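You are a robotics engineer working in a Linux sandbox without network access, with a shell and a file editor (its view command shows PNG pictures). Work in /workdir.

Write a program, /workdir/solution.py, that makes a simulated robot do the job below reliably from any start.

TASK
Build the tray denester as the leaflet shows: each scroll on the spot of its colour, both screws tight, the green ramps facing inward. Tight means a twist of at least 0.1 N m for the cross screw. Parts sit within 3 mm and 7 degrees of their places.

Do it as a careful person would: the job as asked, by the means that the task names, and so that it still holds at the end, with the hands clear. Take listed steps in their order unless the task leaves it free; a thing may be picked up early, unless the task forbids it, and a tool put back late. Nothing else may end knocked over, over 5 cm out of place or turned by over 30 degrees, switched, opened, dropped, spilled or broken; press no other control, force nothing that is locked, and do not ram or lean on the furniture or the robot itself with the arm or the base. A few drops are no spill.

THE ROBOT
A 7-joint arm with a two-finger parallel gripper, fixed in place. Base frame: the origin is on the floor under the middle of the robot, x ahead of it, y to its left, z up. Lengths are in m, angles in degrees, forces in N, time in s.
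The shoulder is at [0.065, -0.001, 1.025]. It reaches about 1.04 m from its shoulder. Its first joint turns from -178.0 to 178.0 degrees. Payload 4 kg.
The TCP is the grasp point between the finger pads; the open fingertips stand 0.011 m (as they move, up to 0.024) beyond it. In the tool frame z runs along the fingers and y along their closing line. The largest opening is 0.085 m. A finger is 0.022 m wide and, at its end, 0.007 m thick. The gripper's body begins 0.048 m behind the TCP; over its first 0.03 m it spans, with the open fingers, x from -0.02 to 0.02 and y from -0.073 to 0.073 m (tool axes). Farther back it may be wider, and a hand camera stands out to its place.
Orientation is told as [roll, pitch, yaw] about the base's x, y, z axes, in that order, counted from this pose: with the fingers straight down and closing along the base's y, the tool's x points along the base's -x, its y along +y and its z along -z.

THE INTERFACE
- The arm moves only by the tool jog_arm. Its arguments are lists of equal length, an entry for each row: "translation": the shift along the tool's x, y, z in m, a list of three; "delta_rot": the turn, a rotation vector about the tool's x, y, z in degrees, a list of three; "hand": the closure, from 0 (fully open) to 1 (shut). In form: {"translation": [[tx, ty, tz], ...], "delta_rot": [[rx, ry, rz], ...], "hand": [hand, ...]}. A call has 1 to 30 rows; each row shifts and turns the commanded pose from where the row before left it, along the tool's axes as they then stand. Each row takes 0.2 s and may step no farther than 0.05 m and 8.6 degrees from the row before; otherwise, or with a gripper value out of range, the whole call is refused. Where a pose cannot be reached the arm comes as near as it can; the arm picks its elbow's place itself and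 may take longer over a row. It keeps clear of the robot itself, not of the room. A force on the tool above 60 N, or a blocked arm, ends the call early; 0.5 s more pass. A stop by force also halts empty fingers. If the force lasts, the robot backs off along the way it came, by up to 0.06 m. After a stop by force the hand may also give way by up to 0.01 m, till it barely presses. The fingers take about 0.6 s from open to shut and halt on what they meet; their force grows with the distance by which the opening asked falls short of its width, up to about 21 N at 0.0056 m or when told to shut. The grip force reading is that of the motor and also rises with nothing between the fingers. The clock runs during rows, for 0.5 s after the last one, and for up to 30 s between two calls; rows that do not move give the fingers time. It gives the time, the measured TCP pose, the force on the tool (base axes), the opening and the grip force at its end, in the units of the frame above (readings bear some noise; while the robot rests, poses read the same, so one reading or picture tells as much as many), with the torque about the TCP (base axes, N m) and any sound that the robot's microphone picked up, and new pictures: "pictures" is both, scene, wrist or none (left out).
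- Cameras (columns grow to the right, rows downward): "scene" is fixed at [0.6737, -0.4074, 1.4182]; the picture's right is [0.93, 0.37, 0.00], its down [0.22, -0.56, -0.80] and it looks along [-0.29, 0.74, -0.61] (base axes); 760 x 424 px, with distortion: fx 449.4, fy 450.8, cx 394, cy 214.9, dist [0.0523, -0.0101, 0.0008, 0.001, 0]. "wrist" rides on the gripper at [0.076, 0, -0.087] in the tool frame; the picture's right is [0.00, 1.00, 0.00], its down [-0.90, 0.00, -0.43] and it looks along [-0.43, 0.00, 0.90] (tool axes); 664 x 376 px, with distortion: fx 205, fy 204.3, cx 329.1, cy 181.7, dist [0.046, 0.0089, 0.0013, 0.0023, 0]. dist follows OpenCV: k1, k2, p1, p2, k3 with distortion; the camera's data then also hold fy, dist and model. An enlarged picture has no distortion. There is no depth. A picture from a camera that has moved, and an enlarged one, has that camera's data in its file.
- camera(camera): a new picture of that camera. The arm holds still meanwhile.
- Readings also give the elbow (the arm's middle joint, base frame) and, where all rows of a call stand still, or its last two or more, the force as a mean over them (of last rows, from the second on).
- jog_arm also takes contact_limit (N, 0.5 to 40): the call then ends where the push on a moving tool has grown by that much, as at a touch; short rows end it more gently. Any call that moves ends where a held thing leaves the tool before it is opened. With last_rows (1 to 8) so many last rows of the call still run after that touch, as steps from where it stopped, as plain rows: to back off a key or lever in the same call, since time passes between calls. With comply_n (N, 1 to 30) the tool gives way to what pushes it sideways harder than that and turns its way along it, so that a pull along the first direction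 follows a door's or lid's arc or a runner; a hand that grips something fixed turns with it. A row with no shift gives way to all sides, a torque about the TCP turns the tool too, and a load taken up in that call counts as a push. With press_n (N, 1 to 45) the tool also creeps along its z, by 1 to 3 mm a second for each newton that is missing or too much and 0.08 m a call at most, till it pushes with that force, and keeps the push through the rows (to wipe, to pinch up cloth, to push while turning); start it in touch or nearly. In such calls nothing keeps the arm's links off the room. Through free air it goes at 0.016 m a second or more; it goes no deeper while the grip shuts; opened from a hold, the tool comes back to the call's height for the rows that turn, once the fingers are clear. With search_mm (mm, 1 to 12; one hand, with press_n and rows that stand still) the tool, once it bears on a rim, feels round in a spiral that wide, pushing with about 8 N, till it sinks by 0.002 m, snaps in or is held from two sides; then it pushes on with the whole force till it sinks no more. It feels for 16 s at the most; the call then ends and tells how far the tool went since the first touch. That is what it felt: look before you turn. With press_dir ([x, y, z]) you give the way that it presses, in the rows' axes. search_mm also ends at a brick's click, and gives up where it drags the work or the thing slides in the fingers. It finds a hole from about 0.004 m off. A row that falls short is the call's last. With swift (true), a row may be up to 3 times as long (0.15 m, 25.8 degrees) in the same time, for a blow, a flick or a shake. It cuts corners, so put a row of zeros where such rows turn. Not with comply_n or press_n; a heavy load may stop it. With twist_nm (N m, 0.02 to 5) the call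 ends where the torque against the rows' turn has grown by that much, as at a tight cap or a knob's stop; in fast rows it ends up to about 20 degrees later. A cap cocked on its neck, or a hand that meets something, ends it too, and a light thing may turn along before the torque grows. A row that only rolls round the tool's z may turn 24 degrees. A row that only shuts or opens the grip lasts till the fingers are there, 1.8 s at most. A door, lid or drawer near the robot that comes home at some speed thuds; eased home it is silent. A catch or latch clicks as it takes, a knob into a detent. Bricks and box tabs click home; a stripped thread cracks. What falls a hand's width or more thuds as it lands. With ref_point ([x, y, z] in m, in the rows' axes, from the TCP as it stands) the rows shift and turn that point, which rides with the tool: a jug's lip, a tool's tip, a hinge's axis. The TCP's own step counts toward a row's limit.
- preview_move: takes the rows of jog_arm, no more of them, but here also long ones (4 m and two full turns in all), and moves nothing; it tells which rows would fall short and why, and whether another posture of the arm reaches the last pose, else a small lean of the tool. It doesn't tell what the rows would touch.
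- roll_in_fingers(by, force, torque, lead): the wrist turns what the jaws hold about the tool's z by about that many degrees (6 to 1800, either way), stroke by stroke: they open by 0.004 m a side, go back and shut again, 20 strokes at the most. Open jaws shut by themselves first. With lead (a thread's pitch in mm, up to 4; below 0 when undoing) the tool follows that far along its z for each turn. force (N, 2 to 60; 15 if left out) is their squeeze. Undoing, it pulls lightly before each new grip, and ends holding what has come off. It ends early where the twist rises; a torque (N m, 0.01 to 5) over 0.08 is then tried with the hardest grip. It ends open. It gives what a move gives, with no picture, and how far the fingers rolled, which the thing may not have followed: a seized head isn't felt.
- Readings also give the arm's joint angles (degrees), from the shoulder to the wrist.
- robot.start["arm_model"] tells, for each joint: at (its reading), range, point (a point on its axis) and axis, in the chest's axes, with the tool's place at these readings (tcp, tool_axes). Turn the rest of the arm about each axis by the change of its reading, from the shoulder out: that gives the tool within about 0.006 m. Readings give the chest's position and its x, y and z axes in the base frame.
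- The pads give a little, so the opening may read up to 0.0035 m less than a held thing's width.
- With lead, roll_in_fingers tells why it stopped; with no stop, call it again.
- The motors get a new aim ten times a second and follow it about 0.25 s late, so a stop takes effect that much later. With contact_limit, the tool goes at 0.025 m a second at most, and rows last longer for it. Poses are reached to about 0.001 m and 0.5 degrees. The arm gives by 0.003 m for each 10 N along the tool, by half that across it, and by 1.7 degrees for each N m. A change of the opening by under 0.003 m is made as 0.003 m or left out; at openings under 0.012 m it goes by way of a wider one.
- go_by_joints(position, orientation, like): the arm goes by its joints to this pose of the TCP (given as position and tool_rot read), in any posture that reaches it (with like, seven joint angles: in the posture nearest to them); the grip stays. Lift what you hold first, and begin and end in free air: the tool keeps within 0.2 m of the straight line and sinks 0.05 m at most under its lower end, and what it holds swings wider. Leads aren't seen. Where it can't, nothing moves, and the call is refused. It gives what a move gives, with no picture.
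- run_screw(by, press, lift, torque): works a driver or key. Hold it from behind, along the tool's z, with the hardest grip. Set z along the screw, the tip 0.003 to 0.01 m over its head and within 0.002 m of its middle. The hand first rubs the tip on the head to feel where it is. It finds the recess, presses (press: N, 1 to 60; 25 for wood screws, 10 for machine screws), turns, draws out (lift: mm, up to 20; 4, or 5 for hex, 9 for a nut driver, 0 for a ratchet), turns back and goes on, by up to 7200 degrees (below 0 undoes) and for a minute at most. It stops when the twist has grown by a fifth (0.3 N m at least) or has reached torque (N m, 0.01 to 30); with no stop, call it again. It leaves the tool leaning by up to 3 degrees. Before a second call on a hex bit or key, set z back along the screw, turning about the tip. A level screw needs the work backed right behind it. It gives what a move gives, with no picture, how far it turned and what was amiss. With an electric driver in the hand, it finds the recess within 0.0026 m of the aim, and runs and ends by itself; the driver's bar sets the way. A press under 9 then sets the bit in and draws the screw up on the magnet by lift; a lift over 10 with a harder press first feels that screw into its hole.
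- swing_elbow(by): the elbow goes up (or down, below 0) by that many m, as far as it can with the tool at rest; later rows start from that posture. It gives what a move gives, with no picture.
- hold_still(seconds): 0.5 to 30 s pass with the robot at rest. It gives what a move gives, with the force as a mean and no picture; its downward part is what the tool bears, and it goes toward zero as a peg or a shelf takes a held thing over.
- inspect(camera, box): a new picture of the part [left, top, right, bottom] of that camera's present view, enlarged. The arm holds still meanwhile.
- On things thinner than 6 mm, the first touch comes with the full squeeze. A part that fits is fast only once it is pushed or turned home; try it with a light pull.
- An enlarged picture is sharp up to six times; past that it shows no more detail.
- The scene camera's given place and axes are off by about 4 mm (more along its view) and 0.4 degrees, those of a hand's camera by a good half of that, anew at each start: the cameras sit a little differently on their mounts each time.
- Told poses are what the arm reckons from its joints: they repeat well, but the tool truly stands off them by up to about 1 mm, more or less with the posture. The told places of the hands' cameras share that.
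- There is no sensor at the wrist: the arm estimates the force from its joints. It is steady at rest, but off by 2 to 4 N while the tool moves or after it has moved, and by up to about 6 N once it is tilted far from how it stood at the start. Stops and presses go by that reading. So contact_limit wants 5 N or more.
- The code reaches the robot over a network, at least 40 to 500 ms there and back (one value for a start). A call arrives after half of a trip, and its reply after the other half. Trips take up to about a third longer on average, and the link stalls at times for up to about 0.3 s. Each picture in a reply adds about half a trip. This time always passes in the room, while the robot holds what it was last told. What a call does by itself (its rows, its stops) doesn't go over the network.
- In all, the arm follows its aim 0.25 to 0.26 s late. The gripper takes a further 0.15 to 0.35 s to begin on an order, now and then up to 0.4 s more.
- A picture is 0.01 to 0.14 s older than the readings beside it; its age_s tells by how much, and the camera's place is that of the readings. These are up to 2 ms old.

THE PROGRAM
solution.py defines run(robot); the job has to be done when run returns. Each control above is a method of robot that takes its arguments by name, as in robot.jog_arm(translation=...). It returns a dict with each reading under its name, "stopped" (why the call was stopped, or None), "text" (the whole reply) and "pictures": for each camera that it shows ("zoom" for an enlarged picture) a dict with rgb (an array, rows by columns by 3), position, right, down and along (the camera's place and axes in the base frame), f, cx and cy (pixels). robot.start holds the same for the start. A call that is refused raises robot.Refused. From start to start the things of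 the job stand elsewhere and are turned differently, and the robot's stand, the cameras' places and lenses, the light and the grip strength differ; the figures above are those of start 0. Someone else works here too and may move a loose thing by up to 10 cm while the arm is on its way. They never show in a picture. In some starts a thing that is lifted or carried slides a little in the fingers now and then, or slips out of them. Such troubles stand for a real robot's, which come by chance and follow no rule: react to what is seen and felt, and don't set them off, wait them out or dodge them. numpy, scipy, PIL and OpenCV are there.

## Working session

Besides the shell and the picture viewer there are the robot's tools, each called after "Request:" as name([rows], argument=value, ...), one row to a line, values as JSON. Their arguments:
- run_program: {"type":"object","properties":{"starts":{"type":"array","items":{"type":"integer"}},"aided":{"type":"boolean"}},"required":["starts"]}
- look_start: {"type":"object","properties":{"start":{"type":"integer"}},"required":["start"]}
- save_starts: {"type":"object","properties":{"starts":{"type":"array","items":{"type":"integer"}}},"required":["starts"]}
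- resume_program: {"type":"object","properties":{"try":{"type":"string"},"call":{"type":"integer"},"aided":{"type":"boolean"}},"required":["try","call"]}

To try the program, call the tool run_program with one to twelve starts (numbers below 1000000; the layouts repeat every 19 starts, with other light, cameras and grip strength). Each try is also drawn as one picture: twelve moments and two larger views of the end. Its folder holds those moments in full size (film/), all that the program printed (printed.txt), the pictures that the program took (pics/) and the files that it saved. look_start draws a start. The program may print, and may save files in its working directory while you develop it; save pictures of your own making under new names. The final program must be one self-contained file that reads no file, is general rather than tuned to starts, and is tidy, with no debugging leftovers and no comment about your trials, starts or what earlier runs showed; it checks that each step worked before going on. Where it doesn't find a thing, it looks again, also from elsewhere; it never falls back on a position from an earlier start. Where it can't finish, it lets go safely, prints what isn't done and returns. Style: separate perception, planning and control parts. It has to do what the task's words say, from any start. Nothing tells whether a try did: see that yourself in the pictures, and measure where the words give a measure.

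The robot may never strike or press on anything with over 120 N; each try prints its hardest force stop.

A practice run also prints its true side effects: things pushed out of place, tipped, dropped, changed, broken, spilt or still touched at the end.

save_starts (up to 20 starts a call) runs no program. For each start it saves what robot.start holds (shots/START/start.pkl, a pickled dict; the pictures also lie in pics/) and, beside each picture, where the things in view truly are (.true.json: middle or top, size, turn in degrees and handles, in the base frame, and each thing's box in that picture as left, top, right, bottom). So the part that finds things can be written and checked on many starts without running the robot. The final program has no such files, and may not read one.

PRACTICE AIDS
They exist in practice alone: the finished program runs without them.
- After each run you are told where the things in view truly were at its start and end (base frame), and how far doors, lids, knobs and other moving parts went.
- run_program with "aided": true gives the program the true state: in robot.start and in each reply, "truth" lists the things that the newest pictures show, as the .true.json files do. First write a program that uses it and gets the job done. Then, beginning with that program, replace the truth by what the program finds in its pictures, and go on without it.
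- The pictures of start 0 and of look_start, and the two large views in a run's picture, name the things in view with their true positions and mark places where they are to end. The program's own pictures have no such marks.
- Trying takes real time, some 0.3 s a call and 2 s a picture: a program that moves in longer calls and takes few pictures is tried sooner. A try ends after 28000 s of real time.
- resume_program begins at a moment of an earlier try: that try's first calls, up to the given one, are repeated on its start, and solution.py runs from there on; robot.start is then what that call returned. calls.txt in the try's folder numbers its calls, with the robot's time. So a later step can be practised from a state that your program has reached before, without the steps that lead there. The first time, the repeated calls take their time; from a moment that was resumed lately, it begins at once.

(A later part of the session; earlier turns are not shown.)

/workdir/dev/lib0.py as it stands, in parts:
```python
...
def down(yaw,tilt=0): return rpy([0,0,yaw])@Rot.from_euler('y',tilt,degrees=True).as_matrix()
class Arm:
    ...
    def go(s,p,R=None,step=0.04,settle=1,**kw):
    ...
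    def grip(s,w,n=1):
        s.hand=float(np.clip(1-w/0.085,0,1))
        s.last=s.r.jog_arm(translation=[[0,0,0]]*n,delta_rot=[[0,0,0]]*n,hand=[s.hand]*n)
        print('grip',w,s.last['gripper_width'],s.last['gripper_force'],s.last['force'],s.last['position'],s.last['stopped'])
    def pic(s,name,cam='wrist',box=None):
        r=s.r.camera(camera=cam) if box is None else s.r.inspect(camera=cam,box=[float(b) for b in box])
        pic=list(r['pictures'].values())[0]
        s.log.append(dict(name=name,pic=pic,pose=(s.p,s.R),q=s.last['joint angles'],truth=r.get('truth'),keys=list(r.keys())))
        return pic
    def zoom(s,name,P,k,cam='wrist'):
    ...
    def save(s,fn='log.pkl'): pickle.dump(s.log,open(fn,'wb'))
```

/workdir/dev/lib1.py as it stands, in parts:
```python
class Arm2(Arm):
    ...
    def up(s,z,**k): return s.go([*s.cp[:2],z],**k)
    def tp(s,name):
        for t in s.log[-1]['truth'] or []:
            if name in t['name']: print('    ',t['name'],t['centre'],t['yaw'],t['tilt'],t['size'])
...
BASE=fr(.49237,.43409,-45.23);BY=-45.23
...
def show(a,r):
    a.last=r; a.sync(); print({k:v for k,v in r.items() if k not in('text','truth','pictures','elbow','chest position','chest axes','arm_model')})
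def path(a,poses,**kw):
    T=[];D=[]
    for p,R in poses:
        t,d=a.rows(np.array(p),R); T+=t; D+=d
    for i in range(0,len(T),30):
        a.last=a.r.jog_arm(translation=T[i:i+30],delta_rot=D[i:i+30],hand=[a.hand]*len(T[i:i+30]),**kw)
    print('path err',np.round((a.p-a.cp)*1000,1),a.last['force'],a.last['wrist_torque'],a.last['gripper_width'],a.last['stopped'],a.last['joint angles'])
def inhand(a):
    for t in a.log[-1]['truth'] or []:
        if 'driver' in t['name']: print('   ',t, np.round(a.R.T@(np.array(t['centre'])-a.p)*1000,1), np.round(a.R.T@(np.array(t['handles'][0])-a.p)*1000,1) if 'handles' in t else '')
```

View /workdir/start0/pics/000_scene.png

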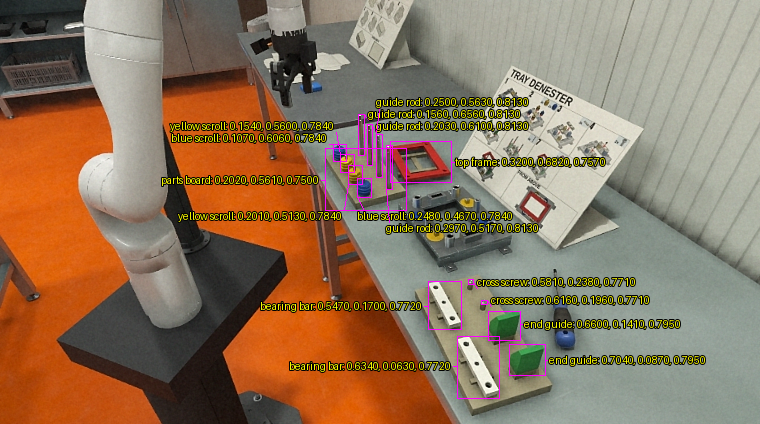

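```bash
cd /workdir; cat runs/011_start0/printed.txt | tail -n 30; cat dev/mlog.py; cat dev/meas.py; ls runs/011_start0 runs/011_start0/pics | head -50
```

```text
go [0.4452 0.3899 0.92  ] err [0.  0.2 0.1] rot [ 0.09 -0.05  0.1 ] F [0.3, 1.4, -0.3] T [-0.16, -0.07, -0.18] None [63.8, 40.7, 34.6, 76.7, -23.7, 69.5, -144.2] t 500.6
{'stopped': None, 'time': 512.6, 'position': [0.6004, 0.2499, 0.93], 'tool_rot': [0.1, 0.0, -80.1], 'force': [0.2, 1.7, 1.1], 'wrist_torque': [-0.38, -0.13, -0.06], 'gripper_width': 0.0184, 'gripper_force': 0.0, 'joint angles': [22.6, 44.3, -4.6, 61.9, 3.3, 73.8, 73.2]}
grip 0.05 0.0504 0.0 [0.2, 1.7, 1.0] [0.6003, 0.2499, 0.9299] None
[[-1.73648178e-01  9.79412873e-01  1.02940441e-01]
 [ 9.84807753e-01  1.72696915e-01  1.81511772e-02]
 [-1.19101447e-17  1.04528463e-01 -9.94521895e-01]]
go [0.7541 0.2087 0.8226] err [-0.3  0.5  0.9] rot [0.14 0.33 0.1 ] F [1.2, 2.3, -0.6] T [-0.49, 0.23, -0.25] None [15.8, 66.6, -4.1, 34.7, 4.5, 73.1, 81.7] t 516.7
go [0.7603 0.2098 0.763 ] err [-0.4  0.5  0.8] rot [0.16 0.23 0.1 ] F [1.4, 2.0, 2.1] T [-0.31, 0.16, -0.09] None [15.8, 71.4, -4.1, 35.1, 4.8, 67.9, 81.6] t 520.7
    {'name': 'cross screwdriver', 'centre': [0.75, 0.273, 0.755], 'size': [0.204, 0.034, 0.031], 'yaw': 100.0, 'tilt': 0, 'foot_top_z': [0.74, 0.771], 'handles': [[0.76, 0.218, 0.755]]} [63.4  0.3  9.1] [7.5 0.5 8.9]
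grip 0 0.0328 20.6 [1.2, 1.6, 4.2] [0.7595, 0.2101, 0.7655] None
    {'name': 'cross screwdriver', 'centre': [0.75, 0.274, 0.755], 'size': [0.204, 0.034, 0.031], 'yaw': 99.0, 'tilt': 0, 'foot_top_z': [0.74, 0.771], 'handles': [[0.759, 0.218, 0.755]]} [64.6  0.7 10.6] [ 7.9 -0.2 10.5]
go [0.7603 0.2098 0.81  ] err [-0.9  0.4 -0.1] rot [-0.02  0.1   0.1 ] F [0.6, 2.0, -0.6] T [-0.37, -0.01, -0.14] None [15.9, 68.3, -4.2, 33.4, 4.9, 72.5, 81.6] t 525.7
go [0.7603 0.2098 0.92  ] err [-0.4  0.8 -0.6] rot [-0.   0.   0.1] F [0.8, 1.9, 0.4] T [-0.48, -0.01, -0.04] None [16.4, 66.9, -4.3, 16.5, 4.8, 90.7, 82.5] t 527.9
    {'name': 'cross screwdriver', 'centre': [0.751, 0.274, 0.91], 'size': [0.204, 0.034, 0.031], 'yaw': 99.0, 'tilt': 0, 'foot_top_z': [0.894, 0.925], 'handles': [[0.76, 0.218, 0.909]]} [64.   1.4  9.6] [ 7.3  0.3 10.5]
[[-0.35213129  0.70993958  0.60990929]
 [ 0.35496979  0.70426258 -0.61482572]
 [-0.8660254   0.         -0.5       ]]
go [0.55 0.35 0.97] err [0.1 0.1 0.4] rot [-0.14  0.    0.23] F [1.9, 2.3, 0.0] T [-0.43, 0.13, -0.15] None [31.0, 44.5, -10.6, 54.6, 7.6, 81.5, 95.3] t 530.7
go [0.5051 0.4213 0.9889] err [ 0.1 -0.2  0.7] rot [-0.04 -0.25 -0.11] F [-0.9, 0.1, -0.9] T [0.17, 0.08, -0.07] None [71.5, 59.8, 12.3, 47.9, 45.3, 95.9, 66.7] t 533.1
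    {'name': 'cross screwdriver', 'centre': [0.49, 0.438, 0.928], 'size': [0.204, 0.034, 0.031], 'yaw': 133.0, 'tilt': 60, 'foot_top_z': [0.832, 1.025], 'handles': [[0.509, 0.417, 0.977]]} [64.7  0.9 10.9] [ 8.2 -0.2 11.1]
go [0.4945 0.4319 0.9189] err [ 0.1  0.3 -0.4] rot [ 0.07 -0.07 -0.1 ] F [-1.7, 0.1, 1.4] T [0.29, 0.19, 0.19] None [72.4, 65.2, 11.5, 49.1, 44.1, 92.8, 60.6] t 536.2
path err [ 0.1 -0.5 -0.3] [1.8, -2.9, -0.1] [0.1, -0.13, 0.0] 0.0317 None [65.9, 56.1, 3.6, 50.5, 34.6, 88.4, 65.8]
    {'name': 'cross screwdriver', 'centre': [0.465, 0.461, 0.865], 'size': [0.204, 0.034, 0.031], 'yaw': 134.0, 'tilt': 69, 'foot_top_z': [0.763, 0.966], 'handles': [[0.48, 0.446, 0.917]]} [58.3 -0.  38.3] [ 8.6 -0.1 12.1]
path err [-0.2 -0.2  0.6] [1.7, 0.4, -0.6] [-0.28, -0.11, -0.09] 0.0317 None [56.6, 50.1, -4.8, 51.7, 23.1, 84.1, 71.6]
    {'name': 'cross screwdriver', 'centre': [0.452, 0.475, 0.87], 'size': [0.204, 0.034, 0.031], 'yaw': 133.0, 'tilt': 80, 'foot_top_z': [0.766, 0.973], 'handles': [[0.459, 0.468, 0.925]]} [39.   0.4 61.1] [10.9  0.5 12.8]
path err [-0.6  0.2  0.3] [3.5, 0.0, -0.8] [-0.23, 0.27, -0.11] 0.0317 None [45.4, 48.0, -13.7, 53.3, 10.0, 79.8, 78.4]
    {'name': 'cross screwdriver', 'centre': [0.438, 0.489, 0.872], 'size': [0.204, 0.034, 0.031], 'yaw': -42.0, 'tilt': 92, 'foot_top_z': [0.77, 0.975], 'handles': [[0.437, 0.49, 0.929]]} [11.4  0.7 71.4] [13.1  0.5 14.4]
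go [0.4466 0.4802 0.983 ] err [ 0.  -0.1 -0.2] rot [-0.14  0.28  0.03] F [-0.3, 1.5, -0.4] T [-0.19, -0.16, -0.03] None [45.9, 47.2, -13.8, 47.5, 10.0, 86.5, 78.8] t 546.1
    {'name': 'cross screwdriver', 'centre': [0.438, 0.488, 0.912], 'size': [0.204, 0.034, 0.031], 'yaw': -44.0, 'tilt': 92, 'foot_top_z': [0.809, 1.014], 'handles': [[0.437, 0.489, 0.968]]} [11.5 -0.2 70.8] [13.1 -0.5 14.8]
import sys,pickle,cv2,numpy as np
# usage: mlog.py run cols idx...   (entries of log.pkl)
import glob
d=glob.glob(f'/workdir/runs/{sys.argv[1]}*')[0]
L=pickle.load(open(d+'/log.pkl','rb')); cols=int(sys.argv[2]); ims=[]
for i in sys.argv[3:]:
    im=np.ascontiguousarray(L[int(i)]['pic']['rgb'][...,::-1])
    if im.shape[1]>664: im=cv2.resize(im,(664,371),interpolation=cv2.INTER_AREA)
    im=cv2.copyMakeBorder(im,0,max(0,376-im.shape[0]),0,max(0,664-im.shape[1]),0)
    cv2.putText(im,i+' '+L[int(i)]['name'],(5,20),0,0.6,(255,0,255),2); ims.append(im[:376,:664])
while len(ims)%cols: ims.append(ims[0]*0)
cv2.imwrite('/tmp/m.png',np.vstack([np.hstack(ims[i:i+cols]) for i in range(0,len(ims),cols)]))
import numpy as np, cv2, pickle
from scipy.spatial.transform import Rotation as Rot
from scipy.optimize import least_squares
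from scipy.ndimage import map_coordinates, gaussian_filter
class V:
    def __init__(s,e):
        p=e['pic']; s.e=e; s.rgb=p['rgb']; s.c=np.array(p['position'],float)
        A=np.array([p['right'],p['down'],p['along']],float).T
        U,_,W=np.linalg.svd(A); s.A=U@W
        s.f=p['f']; s.fy=p.get('fy',p['f']); s.cx=p['cx']; s.cy=p['cy']; s.dist=p.get('dist')
        s.img=gaussian_filter(s.rgb.astype(np.float32),(0.8,0.8,0))
    def proj(s,P,m=np.zeros(6),d=np.zeros(3)):
        x=(P-s.c-d)@s.A
        x=(x-m[:3])@Rot.from_rotvec(m[3:]).as_matrix()
        a,b=x[:,0]/x[:,2],x[:,1]/x[:,2]
        if s.dist is not None:
            k1,k2,p1,p2,k3=s.dist; r=a*a+b*b; g=1+k1*r+k2*r*r+k3*r**3
            a,b=a*g+2*p1*a*b+p2*(r+2*a*a),b*g+p1*(r+2*b*b)+2*p2*a*b
        return np.c_[s.cx+s.f*a,s.cy+s.fy*b]
    def ray(s,u,v,m=np.zeros(6)):
        d=s.A@Rot.from_rotvec(m[3:]).as_matrix()@np.array([(u-s.cx)/s.f,(v-s.cy)/s.fy,1]); return s.c+s.A@m[:3],d
    def edges(s,uv,n,rng):
        t=np.arange(-rng-1,rng+1.01,0.5)
        tg=np.c_[-n[:,1],n[:,0]]
        prof=0
        for o in(-1,0,1):
            q=uv[:,None]+n[:,None]*t[None,:,None]+o*tg[:,None]
            prof=prof+np.stack([map_coordinates(s.img[...,c],[q[...,1],q[...,0]],order=1,mode='nearest') for c in range(3)],-1)/3
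        g=np.linalg.norm(prof[:,4:]-prof[:,:-4],axis=2); t=t[2:-2]
        k=np.argmax(g*np.exp(-0.5*(t/rng/0.9)**2),1); ok=(k>0)&(k<len(t)-1); k=np.clip(k,1,len(t)-2); i=np.arange(len(k))
        a,b,c=g[i,k-1],g[i,k],g[i,k+1]
        off=t[k]+0.5*np.clip(0.5*(a-c)/np.minimum(a-2*b+c,-1e-6),-1,1)
        H,W=s.img.shape[:2]
        ok&=(b>12)&(uv[:,0]>rng+2)&(uv[:,0]<W-rng-3)&(uv[:,1]>rng+2)&(uv[:,1]<H-rng-3)
        return off,ok
def circ(x,y,z,r,n=40):
    a=np.linspace(0,2*np.pi,n,endpoint=False)
    return np.c_[x+r*np.cos(a),y+r*np.sin(a),z+0*a],np.c_[-np.sin(a),np.cos(a),0*a]
def line(a,b,n=12):
    a=np.array(a,float);b=np.array(b,float);t=np.linspace(0.1,0.9,n)[:,None]
    return a+(b-a)*t,np.tile((b-a)/np.linalg.norm(b-a),(n,1))
def rect(x,y,z,hx,hy,n=8):
    c=[(x-hx,y-hy,z),(x+hx,y-hy,z),(x+hx,y+hy,z),(x-hx,y+hy,z)]
    return cat([line(c[i],c[(i+1)%4],n) for i in range(4)])
def cat(L): return np.vstack([l[0] for l in L]),np.vstack([l[1] for l in L])
def place(M,x,y,z,yaw):
    R=Rot.from_euler('z',yaw,degrees=True).as_matrix(); return M[0]@R.T+[x,y,z],M[1]@R.T
def fit(views,model,par,free,rngs,sig_d=0.0003,verbose=True):
    groups={}
    for v in views: v.g=groups.setdefault(tuple(np.round(v.c,3)),len(groups))
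    for g in range(len(groups)):
        for a in 'xyz': par.setdefault(f'd{g}{a}',0.)
    free=list(free)+([f'd{g}{a}' for g in range(len(groups)) for a in 'xyz'] if sig_d else [])
    def get(p,v): return np.array([p['m%d'%i] for i in range(6)]),np.array([p[f'd{v.g}{a}'] for a in 'xyz'])
    for rng in rngs:
        P,T=model(par); obs=[]
        for v in views:
            uv=v.proj(P,*get(par,v)); t=v.proj(P+T*1e-4,*get(par,v))-uv; t/=np.linalg.norm(t,axis=1)[:,None]; n=np.c_[t[:,1],-t[:,0]]
            sc=v.f/np.linalg.norm(P.mean(0)-v.c)
            off,ok=v.edges(uv,n,max(2,int(rng*sc))); obs.append((ok,(uv+n*off[:,None])[ok],n[ok],sc))
        def res(x):
            p=dict(par); p.update(zip(free,x)); P,_=model(p)
            r=[np.sum((v.proj(P[ok],*get(p,v))-q)*n,1)/sc/1e-4 for v,(ok,q,n,sc) in zip(views,obs)]
            r=np.concatenate(r); s=max(1,rng*2000); r=np.sign(r)*s*np.sqrt(np.log1p((r/s)**2))
            pr=[p[k]/sig_d*5 for k in free if k[0]=='d' and k[1].isdigit()]+[p['m%d'%i]/0.003*5 for i in range(6)]
            return np.r_[r,pr]
        o=least_squares(res,[par[k] for k in free],x_scale=[0.2 if 'yaw' in k else 0.001 for k in free],max_nfev=12)
        par.update(zip(free,o.x))
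        if verbose: print(rng,len(o.fun),'med',np.median(abs(o.fun)).round(2))
    print({k:round(float(par[k])*(1 if 'yaw' in k else 1000),2) for k in free})
    for v in views: v.m,v.d=get(par,v)
    return par
def draw(views,P,fn='/tmp/m.png',cols=2):
    ims=[]
    for v in views:
        im=np.zeros((376,664,3),np.uint8); h,w=v.rgb.shape[:2]; im[:h,:w]=v.rgb[:376,:664,::-1]
        for u in v.proj(P,v.m,v.d):
            if abs(u).max()<3000: cv2.circle(im,tuple(int(a) for a in u*16),10,(255,0,255),-1,cv2.LINE_AA,4)
        ims.append(im)
    while len(ims)%cols: ims.append(ims[0]*0)
    cv2.imwrite(fn,np.vstack([np.hstack(ims[i:i+cols]) for i in range(0,len(ims),cols)]))
def tri(obs,m):
    A=0;b=0
    for v,u,w in obs:
        c,d=v.ray(u,w,m); c=c+getattr(v,'d',0); d/=np.linalg.norm(d); M=np.eye(3)-np.outer(d,d); A=A+M; b=b+M@c
    return np.linalg.solve(A,b)
runs/011_start0:
calls.txt
film
film.png
log.pkl
pics
printed.txt
solution.py

runs/011_start0/pics:
229_wrist.json
229_wrist.png
231_wrist.json
231_wrist.png
235_wrist.json
235_wrist.png
238_zoom.json
238_zoom.png
241_zoom.json
241_zoom.png
243_zoom.json
243_zoom.png
245_zoom.json
245_zoom.png
247_zoom.json
247_zoom.png
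```

```bash
cd /workdir; cat dev/lib0.py dev/lib1.py > solution.py; cat >> solution.py <<'EOF'
def tipof(a):
    for t in a.last.get('truth') or a.log[-1]['truth']:
        if 'driver' in t['name']:
            c=np.array(t['centre']);h=np.array(t['handles'][0]); d=(c-h)/np.linalg.norm(c-h)
            return a.R.T@(c+d*.102-a.p), a.R.T@d
def run(robot):
    a=Arm2(robot); a.hand=1
    a.pic('x'); tip,d=tipof(a); print(tip,d)
    tip=np.array([.0086,0.0,.1728])
    S=BASE(0,-64,.819)
    R=down(BY)
    a.go(S+[0,0,.03]-R@tip,R); a.go(S+[0,0,.006]-R@tip,step=.01); a.zoom('over',S,4); a.zoom('over',S+[0,0,.05],4,'scene'); a.tp('screw')
    r=robot.run_screw(by=720,press=10,lift=4,torque=0.3); print(r['text'][:1500]); show(a,r)
    a.zoom('after',S,4); a.zoom('after',S+[0,0,.05],4,'scene'); a.tp('screw'); inhand(a)
    a.save()
EOF
```

```text
(no output)
```

Request:
resume_program(try="011_start0", call=203, aided=true)

```text
start 0: the program ran to its end; ended at 619 s after 8 calls; force stops 0; side effects: denester driver is still touched; picture: runs/012_start0/film.png
truly, at the start (base frame, m): blue scroll middle [0.107, 0.606, 0.784], turned -45.0 degrees; blue scroll middle [0.248, 0.467, 0.784], turned -45.0 degrees; yellow scroll middle [0.154, 0.56, 0.784], turned -45.0 degrees; yellow scroll middle [0.201, 0.513, 0.784], turned -45.0 degrees; guide rod middle [0.156, 0.656, 0.813], turned -45.0 degrees; guide rod middle [0.203, 0.61, 0.813], turned -45.0 degrees; guide rod middle [0.25, 0.563, 0.813], turned -45.0 degrees; guide rod middle [0.297, 0.517, 0.813], turned -45.0 degrees; bearing bar middle [0.547, 0.17, 0.772], turned -51.0 degrees; end guide middle [0.66, 0.141, 0.795], turned -51.0 degrees; bearing bar middle [0.634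, 0.063, 0.772], turned -51.0 degrees; end guide middle [0.704, 0.087, 0.795], turned -51.0 degrees; top frame middle [0.32, 0.682, 0.757], turned -53.0 degrees; cross screw middle [0.581, 0.238, 0.771], turned -51.0 degrees; cross screw middle [0.616, 0.196, 0.771], turned -51.0 degrees; parts board middle [0.202, 0.561, 0.75], turned -45.0 degrees
truly, at the end (base frame, m): blue scroll middle [0.418, 0.417, 0.794], turned -45.0 degrees; blue scroll middle [0.565, 0.451, 0.794], turned -45.0 degrees; yellow scroll middle [0.475, 0.361, 0.794], turned -45.0 degrees; yellow scroll middle [0.509, 0.508, 0.794], turned -45.0 degrees; guide rod middle [0.156, 0.656, 0.813], turned -45.0 degrees; guide rod middle [0.203, 0.61, 0.813], turned -45.0 degrees; guide rod middle [0.25, 0.563, 0.813], turned -45.0 degrees; guide rod middle [0.297, 0.517, 0.813], turned -45.0 degrees; bearing bar middle [0.538, 0.48, 0.81], turned -45.0 degrees; end guide middle [0.66, 0.141, 0.795], turned -51.0 degrees; bearing bar middle [0.447, 0.389, 0.81], turned -43.0 degrees; end guide middle [0.704, 0.087, 0.795], turned -51.0 degrees; top frame middle [0.32, 0.682, 0.757], turned -53.0 degrees; cross screw middle [0.446, 0.39, 0.809], turned 138.0 degrees; cross screw middle [0.616, 0.196, 0.771], turned -51.0 degrees; cross screwdriver middle [0.442, 0.368, 0.922], turned 76.0 degrees
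[ 8.64607428e-03 -6.27621800e-05  1.73284119e-01] [-0.02699034  0.0035775   0.99962929]
go [0.453  0.3829 1.0218] err [-0.5 -0.2 -0.7] rot [ 0.21 -0.07  0.03] F [1.3, 1.6, 0.3] T [-0.34, 0.12, -0.14] None [37.1, 34.9, -13.7, 63.4, 7.8, 82.3, 85.4] t 548.7
go [0.453  0.3829 0.9978] err [-0.1 -0.7 -0.8] rot [ 0.07 -0.07 -0.07] F [0.3, 2.0, 0.5] T [-0.36, -0.06, 0.03] None [36.9, 35.6, -13.8, 66.7, 8.1, 78.5, 85.0] t 550.3
     cross screw [0.446, 0.39, 0.809] 138.0 0 [0.011, 0.011, 0.02]
     cross screw [0.616, 0.196, 0.771] -51.0 0 [0.011, 0.011, 0.02]
     cross screwdriver [0.445, 0.391, 0.926] -34.0 92 [0.204, 0.034, 0.031]
time: 617.8
position: [0.4492, 0.3761, 0.9935]
tool_rot: [1.0, -0.1, 54.1]
force: [2.0, -0.2, 0.6]
wrist_torque: [-0.07, 0.16, -0.13]
gripper_width: 0.0317
gripper_force: 20.8
joint angles: [43.5, 34.0, 0.3, 68.9, -1.1, 77.2, -168.9]
elbow: [0.2351, 0.1582, 1.3739]
chest position: [-0.0001, -0.0001, 1.0248]
chest axes: [[1.0, 0.0, 0.0], [0.0, 1.0, 0.0], [0.0, 0.0, 1.0]]
turned: 81.0
{'stopped': None, 'time': 617.8, 'position': [0.4492, 0.3761, 0.9935], 'tool_rot': [1.0, -0.1, 54.1], 'force': [2.0, -0.2, 0.6], 'wrist_torque': [-0.07, 0.16, -0.13], 'gripper_width': 0.0317, 'gripper_force': 20.8, 'joint angles': [43.5, 34.0, 0.3, 68.9, -1.1, 77.2, -168.9], 'turned': 81.0}
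     cross screw [0.446, 0.39, 0.809] 138.0 0 [0.011, 0.011, 0.02]
     cross screw [0.616, 0.196, 0.771] -51.0 0 [0.011, 0.011, 0.02]
     cross screwdriver [0.442, 0.368, 0.922] 76.0 93 [0.204, 0.034, 0.031]
    {'name': 'cross screwdriver', 'centre': [0.442, 0.368, 0.922], 'size': [0.204, 0.034, 0.031], 'yaw': 76.0, 'tilt': 93, 'foot_top_z': [0.818, 1.025], 'handles': [[0.441, 0.365, 0.978]]} [10.9 -0.2 71.5] [13.8 -0.1 15.5]
```

```bash
cd /workdir; python dev/mlog.py 012 2 1 2 3 4
```

```text
(no output)
```

View /tmp/m.png

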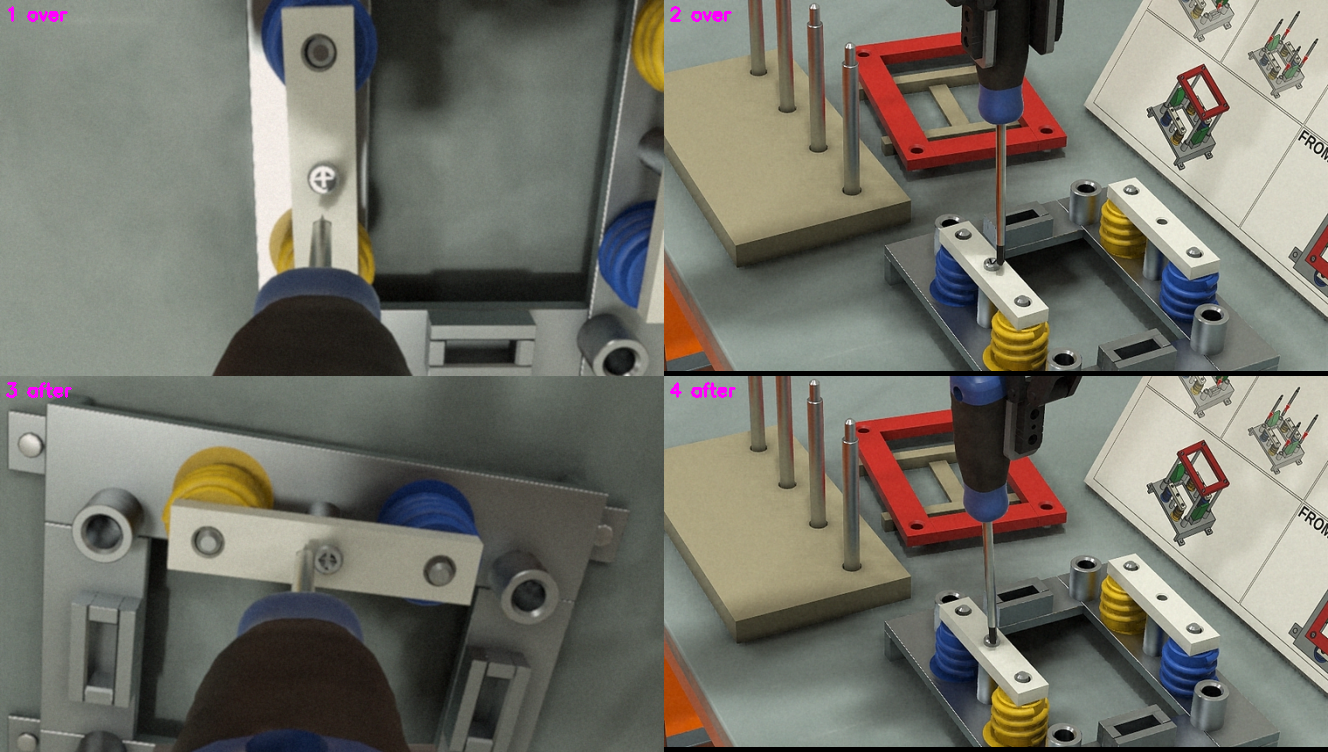

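```bash
cd /workdir; sed -n 180,190p runs/011_start0/calls.txt; cat dev/lib0.py dev/lib1.py > solution.py; cat >> solution.py <<'EOF'
def run(robot):
    a=Arm2(robot); a.hand=1-.05/.085
    C=np.array([.75,.273,.755]); d=np.array([np.cos(np.radians(100)),np.sin(np.radians(100)),0])
    G=C-d*.056
    R=Rot.from_rotvec(-d*np.radians(6)).as_matrix()@down(-80)
    g=np.array([0,0,.010])
    P=G-R@g
    a.go(P-R[:,2]*.12+d*.03,R); a.pic('look'); a.zoom('look',C,2); a.zoom('tip',C+d*.09,6);a.zoom('side',C,6,'scene')
    a.go(P-R[:,2]*.06,R); a.go(P,step=.01,contact_limit=10); a.pic('pre'); inhand(a)
    a.grip(0); a.pic('grip'); inhand(a)
    a.up(.81,step=.01); a.up(.92); a.pic('lift'); inhand(a)
    g=np.array([0,0,.012])
    def pose(hand,drv,L=.145):
        E=BASE(-68+3,0,.785); u=BASE(1000,0,0)-BASE(0,0,0)
        dv=-u*np.sin(np.radians(drv))+np.array([0,0,-1])*np.cos(np.radians(drv))
        R=down(BY,hand)
        return E-dv*L-R@g,R
    p,R=pose(-60,30)
    a.go([.55,.35,.97],down(BY)); a.go(p+[0,0,.07]+(BASE(15,0,0)-BASE(0,0,0)),R); a.zoom('mid',BASE(0,0,.87),2.5,'scene'); inhand(a)
    a.go(p,step=.01)
    for k in range(3):
        path(a,[pose(-60+60*t,30-30*t) for t in (np.arange(1,8)/7+k)/3]); a.zoom('mid',BASE(0,0,.87),2.5,'scene'); inhand(a)
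    a.go(a.cp+BASE(10,0,0)-BASE(0,0,0))
    a.up(1.0); a.zoom('held',a.p+[0,0,-.08],2.5); inhand(a)
    a.go(BASE(18,-64,.995)); a.zoom('bar',a.p+[0,0,-.16],6); a.zoom('bar',a.p+[0,0,-.13],6,'scene')
    a.go(a.cp-[0,0,.03],step=.003,contact_limit=6); a.zoom('touch',a.p+[0,0,-.16],6); a.zoom('touch',a.p+[0,0,-.13],6,'scene'); inhand(a)
    a.up(a.cp[2]+.012)
    a.save()
EOF
```

```text
180 499.2 s jog_arm
181 500.6 s jog_arm
182 512.6 s go_by_joints
183 514.1 s jog_arm
184 516.7 s jog_arm
185 520.7 s jog_arm
186 521.1 s camera
187 523.2 s jog_arm
188 523.6 s camera
189 525.7 s jog_arm
190 527.9 s jog_arm
```

Request:
resume_program(try="011_start0", call=183, aided=true)

```text
start 0: the program ran to its end; ended at 556 s after 33 calls; force stops 0; side effects: denester driver is still touched; picture: runs/013_start0/film.png
truly, at the start (base frame, m): blue scroll middle [0.107, 0.606, 0.784], turned -45.0 degrees; blue scroll middle [0.248, 0.467, 0.784], turned -45.0 degrees; yellow scroll middle [0.154, 0.56, 0.784], turned -45.0 degrees; yellow scroll middle [0.201, 0.513, 0.784], turned -45.0 degrees; guide rod middle [0.156, 0.656, 0.813], turned -45.0 degrees; guide rod middle [0.203, 0.61, 0.813], turned -45.0 degrees; guide rod middle [0.25, 0.563, 0.813], turned -45.0 degrees; guide rod middle [0.297, 0.517, 0.813], turned -45.0 degrees; bearing bar middle [0.547, 0.17, 0.772], turned -51.0 degrees; end guide middle [0.66, 0.141, 0.795], turned -51.0 degrees; bearing bar middle [0.634, 0.063, 0.772], turned -51.0 degrees; end guide middle [0.704, 0.087, 0.795], turned -51.0 degrees; top frame middle [0.32, 0.682, 0.757], turned -53.0 degrees; cross screw middle [0.581, 0.238, 0.771], turned -51.0 degrees; cross screw middle [0.616,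 0.196, 0.771], turned -51.0 degrees; parts board middle [0.202, 0.561, 0.75], turned -45.0 degrees
truly, at the end (base frame, m): blue scroll middle [0.418, 0.417, 0.794], turned -45.0 degrees; blue scroll middle [0.565, 0.451, 0.794], turned -45.0 degrees; yellow scroll middle [0.475, 0.361, 0.794], turned -45.0 degrees; yellow scroll middle [0.509, 0.508, 0.794], turned -45.0 degrees; guide rod middle [0.156, 0.656, 0.813], turned -45.0 degrees; guide rod middle [0.203, 0.61, 0.813], turned -45.0 degrees; guide rod middle [0.25, 0.563, 0.813], turned -45.0 degrees; guide rod middle [0.297, 0.517, 0.813], turned -45.0 degrees; bearing bar middle [0.538, 0.48, 0.81], turned -45.0 degrees; end guide middle [0.66, 0.141, 0.795], turned -51.0 degrees; bearing bar middle [0.447, 0.389, 0.81], turned -43.0 degrees; end guide middle [0.704, 0.087, 0.795], turned -51.0 degrees; top frame middle [0.32, 0.682, 0.757], turned -53.0 degrees; cross screw middle [0.446, 0.39, 0.809], turned 138.0 degrees; cross screw middle [0.616, 0.196, 0.771], turned -51.0 degrees; cross screwdriver middle [0.455, 0.38, 0.929], turned 131.0 degrees
5.4, 11.4, 48.8, 44.0, 93.1, 60.6] t 537.3
path err [ 0.3 -1.   1.5] [1.5, -1.5, -0.5] [0.0, -0.26, 0.01] 0.0317 None [66.1, 56.2, 3.5, 50.3, 34.4, 88.7, 65.7]
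    {'name': 'cross screwdriver', 'centre': [0.466, 0.461, 0.87], 'size': [0.204, 0.034, 0.031], 'yaw': 134.0, 'tilt': 68, 'foot_top_z': [0.768, 0.971], 'handles': [[0.481, 0.445, 0.922]]} [51.6  0.8 37.6] [ 1.4  0.1 11.7]
path err [ 0.3 -0.7  1.4] [1.9, 0.0, 0.0] [-0.27, -0.11, -0.07] 0.0317 None [56.7, 50.5, -4.8, 50.8, 22.8, 84.9, 71.6]
    {'name': 'cross screwdriver', 'centre': [0.454, 0.472, 0.872], 'size': [0.204, 0.034, 0.031], 'yaw': 134.0, 'tilt': 78, 'foot_top_z': [0.769, 0.976], 'handles': [[0.463, 0.463, 0.927]]} [33.2  0.1 60.8] [ 2.6 -0.1 13.4]
path err [-1.2 -0.2  1.1] [2.2, -1.7, -1.0] [-0.07, -0.19, -0.18] 0.0317 None [45.3, 47.8, -13.8, 53.8, 10.0, 79.4, 78.4]
    {'name': 'cross screwdriver', 'centre': [0.441, 0.485, 0.874], 'size': [0.204, 0.034, 0.031], 'yaw': 125.0, 'tilt': 88, 'foot_top_z': [0.772, 0.977], 'handles': [[0.443, 0.483, 0.931]]} [ 6.3  0.4 69.1] [ 3.8  0.4 12.1]
go [0.4536 0.4731 0.942 ] err [-0.4 -0.3  1.2] rot [0.07 0.35 0.13] F [0.4, 1.0, 0.4] T [-0.36, -0.06, -0.13] None [44.4, 47.8, -13.8, 53.7, 10.0, 79.7, 79.3] t 546.9
go [0.4536 0.4731 1.    ] err [-0.7 -0.6 -0.2] rot [-0.07  0.35  0.13] F [1.6, 0.7, -2.0] T [-0.19, 0.05, -0.07] None [45.0, 46.7, -14.0, 45.2, 9.9, 89.2, 80.0] t 548.2
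    {'name': 'cross screwdriver', 'centre': [0.449, 0.477, 0.932], 'size': [0.204, 0.034, 0.031], 'yaw': 130.0, 'tilt': 88, 'foot_top_z': [0.83, 1.035], 'handles': [[0.45, 0.475, 0.988]]} [ 5.7  0.8 67.8] [ 3.8 -0.2 11.8]
go [0.4596 0.3762 0.995 ] err [-1.   0.1  1. ] rot [0.07 0.35 0.13] F [-0.4, 2.3, -0.5] T [-0.26, -0.27, -0.17] None [36.0, 35.9, -13.5, 66.3, 7.7, 78.8, 86.3] t 550.2
go [0.4596 0.3762 0.965 ] err [-0.5 -0.1 21.1] rot [-0.07  0.35  0.03] F [1.1, 1.1, 0.7] T [-0.33, 0.09, -0.06] stopped in row 7: the force on the tool changed by as much as was asked; the commanded pose now lies on the row's line, as far along as the tool got [36.0, 36.4, -13.5, 67.4, 8.0, 77.4, 86.1] t 553.4
    {'name': 'cross screwdriver', 'centre': [0.455, 0.381, 0.917], 'size': [0.204, 0.034, 0.031], 'yaw': 134.0, 'tilt': 88, 'foot_top_z': [0.815, 1.02], 'handles': [[0.456, 0.379, 0.974]]} [ 6.1  0.9 69.1] [ 4.2 -0.1 12.1]
go [0.4591 0.3761 0.9981] err [-0.1 -0.1 -0.5] rot [-0.  -0.   0.1] F [0.2, 2.3, -1.3] T [-0.42, -0.25, -0.25] None [36.0, 35.9, -13.7, 66.0, 7.9, 79.2, 86.2] t 555.6
```

```bash
cd /workdir; python - <<'EOF'
import pickle
L=pickle.load(open('runs/013_start0/log.pkl','rb'))
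for i,e in enumerate(L): print(i,e['name'])
EOF
python dev/mlog.py 013 2 1 2 3 5 12 13 14 15
```

```text
0 look
1 look
2 tip
3 side
4 pre
5 grip
6 lift
7 mid
8 mid
9 mid
10 mid
11 held
12 bar
13 bar
14 touch
15 touch
```

View /tmp/m.png

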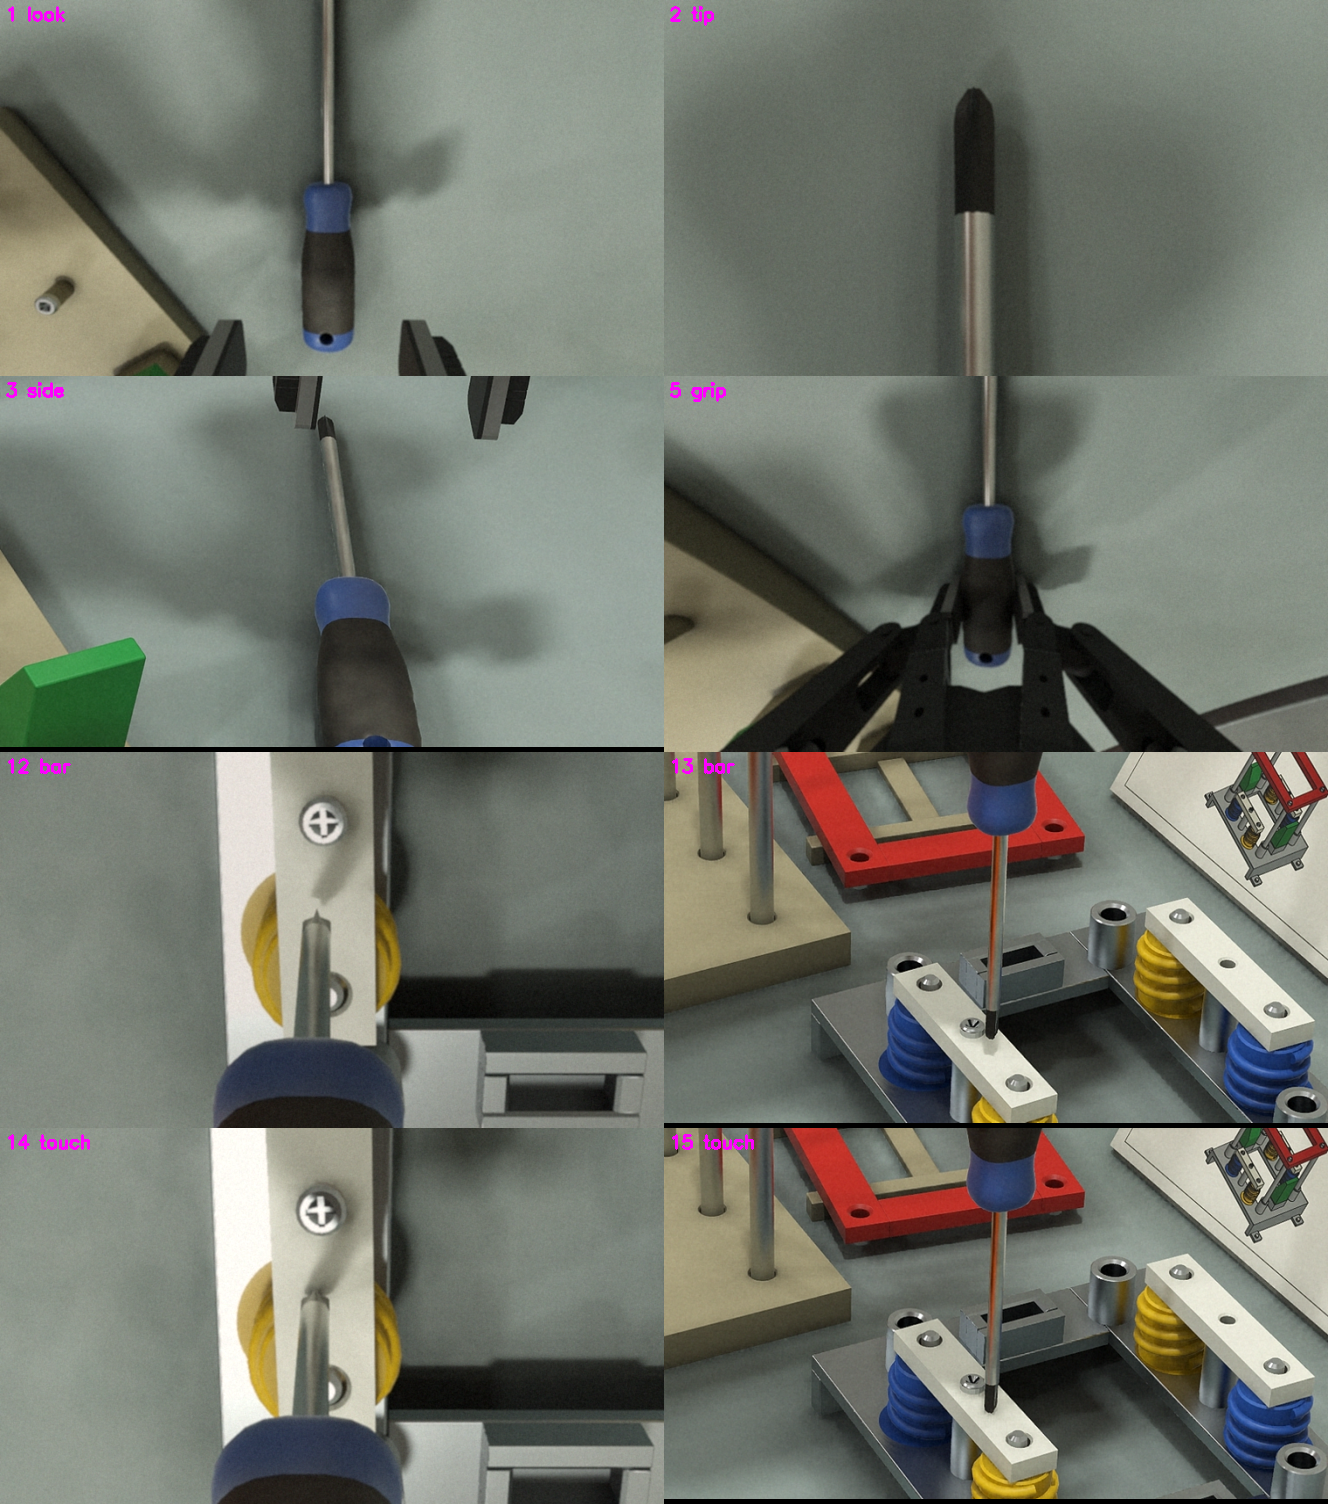

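```bash
cd /workdir; tail -n 1 runs/013_start0/calls.txt; cat dev/lib0.py dev/lib1.py > solution.py; cat >> solution.py <<'EOF'
def run(robot):
    a=Arm2(robot); a.hand=1
    tip=np.array([-.002,-.001,.171])
    S=BASE(0,-64,.819)
    R=down(BY)
    a.go(S+[0,0,.012]-R@tip,R); a.go(S+[0,0,.005]-R@tip,step=.01); a.zoom('over',S,6); a.zoom('over',S+[0,0,.03],6,'scene'); a.tp('screw')
    r=robot.run_screw(by=720,press=10,lift=4,torque=0.2); print(r['text'][-500:]); show(a,r)
    a.zoom('after',S,6); a.zoom('after',S+[0,0,.03],6,'scene'); a.tp('screw'); inhand(a)
    a.save()
EOF
```

```text
216 555.6 s jog_arm
```

Request:
resume_program(try="013_start0", call=216, aided=true)

```text
start 0: the program ran to its end; ended at 579 s after 7 calls; force stops 0; side effects: denester driver is still touched; picture: runs/014_start0/film.png
truly, at the start (base frame, m): blue scroll middle [0.107, 0.606, 0.784], turned -45.0 degrees; blue scroll middle [0.248, 0.467, 0.784], turned -45.0 degrees; yellow scroll middle [0.154, 0.56, 0.784], turned -45.0 degrees; yellow scroll middle [0.201, 0.513, 0.784], turned -45.0 degrees; guide rod middle [0.156, 0.656, 0.813], turned -45.0 degrees; guide rod middle [0.203, 0.61, 0.813], turned -45.0 degrees; guide rod middle [0.25, 0.563, 0.813], turned -45.0 degrees; guide rod middle [0.297, 0.517, 0.813], turned -45.0 degrees; bearing bar middle [0.547, 0.17, 0.772], turned -51.0 degrees; end guide middle [0.66, 0.141, 0.795], turned -51.0 degrees; bearing bar middle [0.634, 0.063, 0.772], turned -51.0 degrees; end guide middle [0.704, 0.087, 0.795], turned -51.0 degrees; top frame middle [0.32, 0.682, 0.757], turned -53.0 degrees; cross screw middle [0.581, 0.238, 0.771], turned -51.0 degrees; cross screw middle [0.616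, 0.196, 0.771], turned -51.0 degrees; parts board middle [0.202, 0.561, 0.75], turned -45.0 degrees
truly, at the end (base frame, m): blue scroll middle [0.418, 0.417, 0.794], turned -45.0 degrees; blue scroll middle [0.565, 0.451, 0.794], turned -45.0 degrees; yellow scroll middle [0.475, 0.361, 0.794], turned -45.0 degrees; yellow scroll middle [0.509, 0.508, 0.794], turned -45.0 degrees; guide rod middle [0.156, 0.656, 0.813], turned -45.0 degrees; guide rod middle [0.203, 0.61, 0.813], turned -45.0 degrees; guide rod middle [0.25, 0.563, 0.813], turned -45.0 degrees; guide rod middle [0.297, 0.517, 0.813], turned -45.0 degrees; bearing bar middle [0.538, 0.48, 0.81], turned -45.0 degrees; end guide middle [0.66, 0.141, 0.795], turned -51.0 degrees; bearing bar middle [0.447, 0.389, 0.81], turned -44.0 degrees; end guide middle [0.704, 0.087, 0.795], turned -51.0 degrees; top frame middle [0.32, 0.682, 0.757], turned -53.0 degrees; cross screw middle [0.446, 0.39, 0.809], turned 125.0 degrees; cross screw middle [0.616, 0.196, 0.771], turned -51.0 degrees; cross screwdriver middle [0.443, 0.395, 0.918], turned 110.0 degrees
go [0.4462 0.3911 1.002 ] err [ 0.9 -0.5  0.7] rot [ 0.07 -0.21  0.03] F [1.9, 2.1, -0.5] T [-0.34, 0.07, -0.07] None [38.1, 35.6, -13.7, 65.6, 8.2, 79.5, 84.0] t 556.7
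go [0.4462 0.3911 0.995 ] err [ 0.5 -0.2  0. ] rot [ 0.14 -0.14  0.03] F [0.7, 1.5, 0.8] T [-0.33, -0.03, -0.13] None [38.0, 35.9, -13.8, 66.5, 8.2, 78.3, 83.9] t 557.7
     cross screw [0.446, 0.39, 0.809] 138.0 0 [0.011, 0.011, 0.02]
     cross screw [0.616, 0.196, 0.771] -51.0 0 [0.011, 0.011, 0.02]
     cross screwdriver [0.443, 0.396, 0.927] 115.0 88 [0.204, 0.034, 0.031]
time: 577.5
position: [0.4458, 0.389, 0.987]
tool_rot: [0.3, 0.4, -55.6]
force: [0.1, 0.5, 1.5]
wrist_torque: [-0.12, -0.02, -0.14]
gripper_width: 0.0317
gripper_force: 19.5
joint angles: [38.5, 35.6, -12.1, 68.4, 6.9, 76.4, 74.4]
elbow: [0.2539, 0.1471, 1.3682]
chest position: [-0.0001, -0.0001, 1.0248]
chest axes: [[1.0, 0.0, 0.0], [0.0, 1.0, 0.0], [0.0, 0.0, 1.0]]
turned: 5.0
stopped: the twist has grown
{'stopped': 'the twist has grown', 'time': 577.5, 'position': [0.4458, 0.389, 0.987], 'tool_rot': [0.3, 0.4, -55.6], 'force': [0.1, 0.5, 1.5], 'wrist_torque': [-0.12, -0.02, -0.14], 'gripper_width': 0.0317, 'gripper_force': 19.5, 'joint angles': [38.5, 35.6, -12.1, 68.4, 6.9, 76.4, 74.4], 'turned': 5.0}
     cross screw [0.446, 0.39, 0.809] 125.0 0 [0.011, 0.011, 0.02]
     cross screw [0.616, 0.196, 0.771] -51.0 0 [0.011, 0.011, 0.02]
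     cross screwdriver [0.443, 0.395, 0.918] 110.0 88 [0.204, 0.034, 0.031]
    {'name': 'cross screwdriver', 'centre': [0.443, 0.395, 0.918], 'size': [0.204, 0.034, 0.031], 'yaw': 110.0, 'tilt': 88, 'foot_top_z': [0.816, 1.021], 'handles': [[0.444, 0.392, 0.975]]} [ 6.1  0.7 69. ] [ 3.4  0.1 12. ]
```

```bash
cd /workdir; tail -n 1 runs/014_start0/calls.txt; cat dev/lib0.py dev/lib1.py > solution.py; cat >> solution.py <<'EOF'
def run(robot):
    a=Arm2(robot); a.hand=1
    tip=np.array([-.002,-.001,.171])
    S=BASE(0,-64,.819)
    R=down(BY)
    for tq in (0.2,0.3,0.5,1.0):
        a.up(a.cp[2]+.01)
        a.go(S+[0,0,.008]-R@tip,R); a.go(S+[0,0,.005]-R@tip,step=.01)
        r=robot.run_screw(by=180,press=10,lift=4,torque=tq); print(tq); show(a,r)
        a.zoom('after',S,6); a.tp('screw')
    a.save()
EOF
```

```text
223 578.4 s inspect
```

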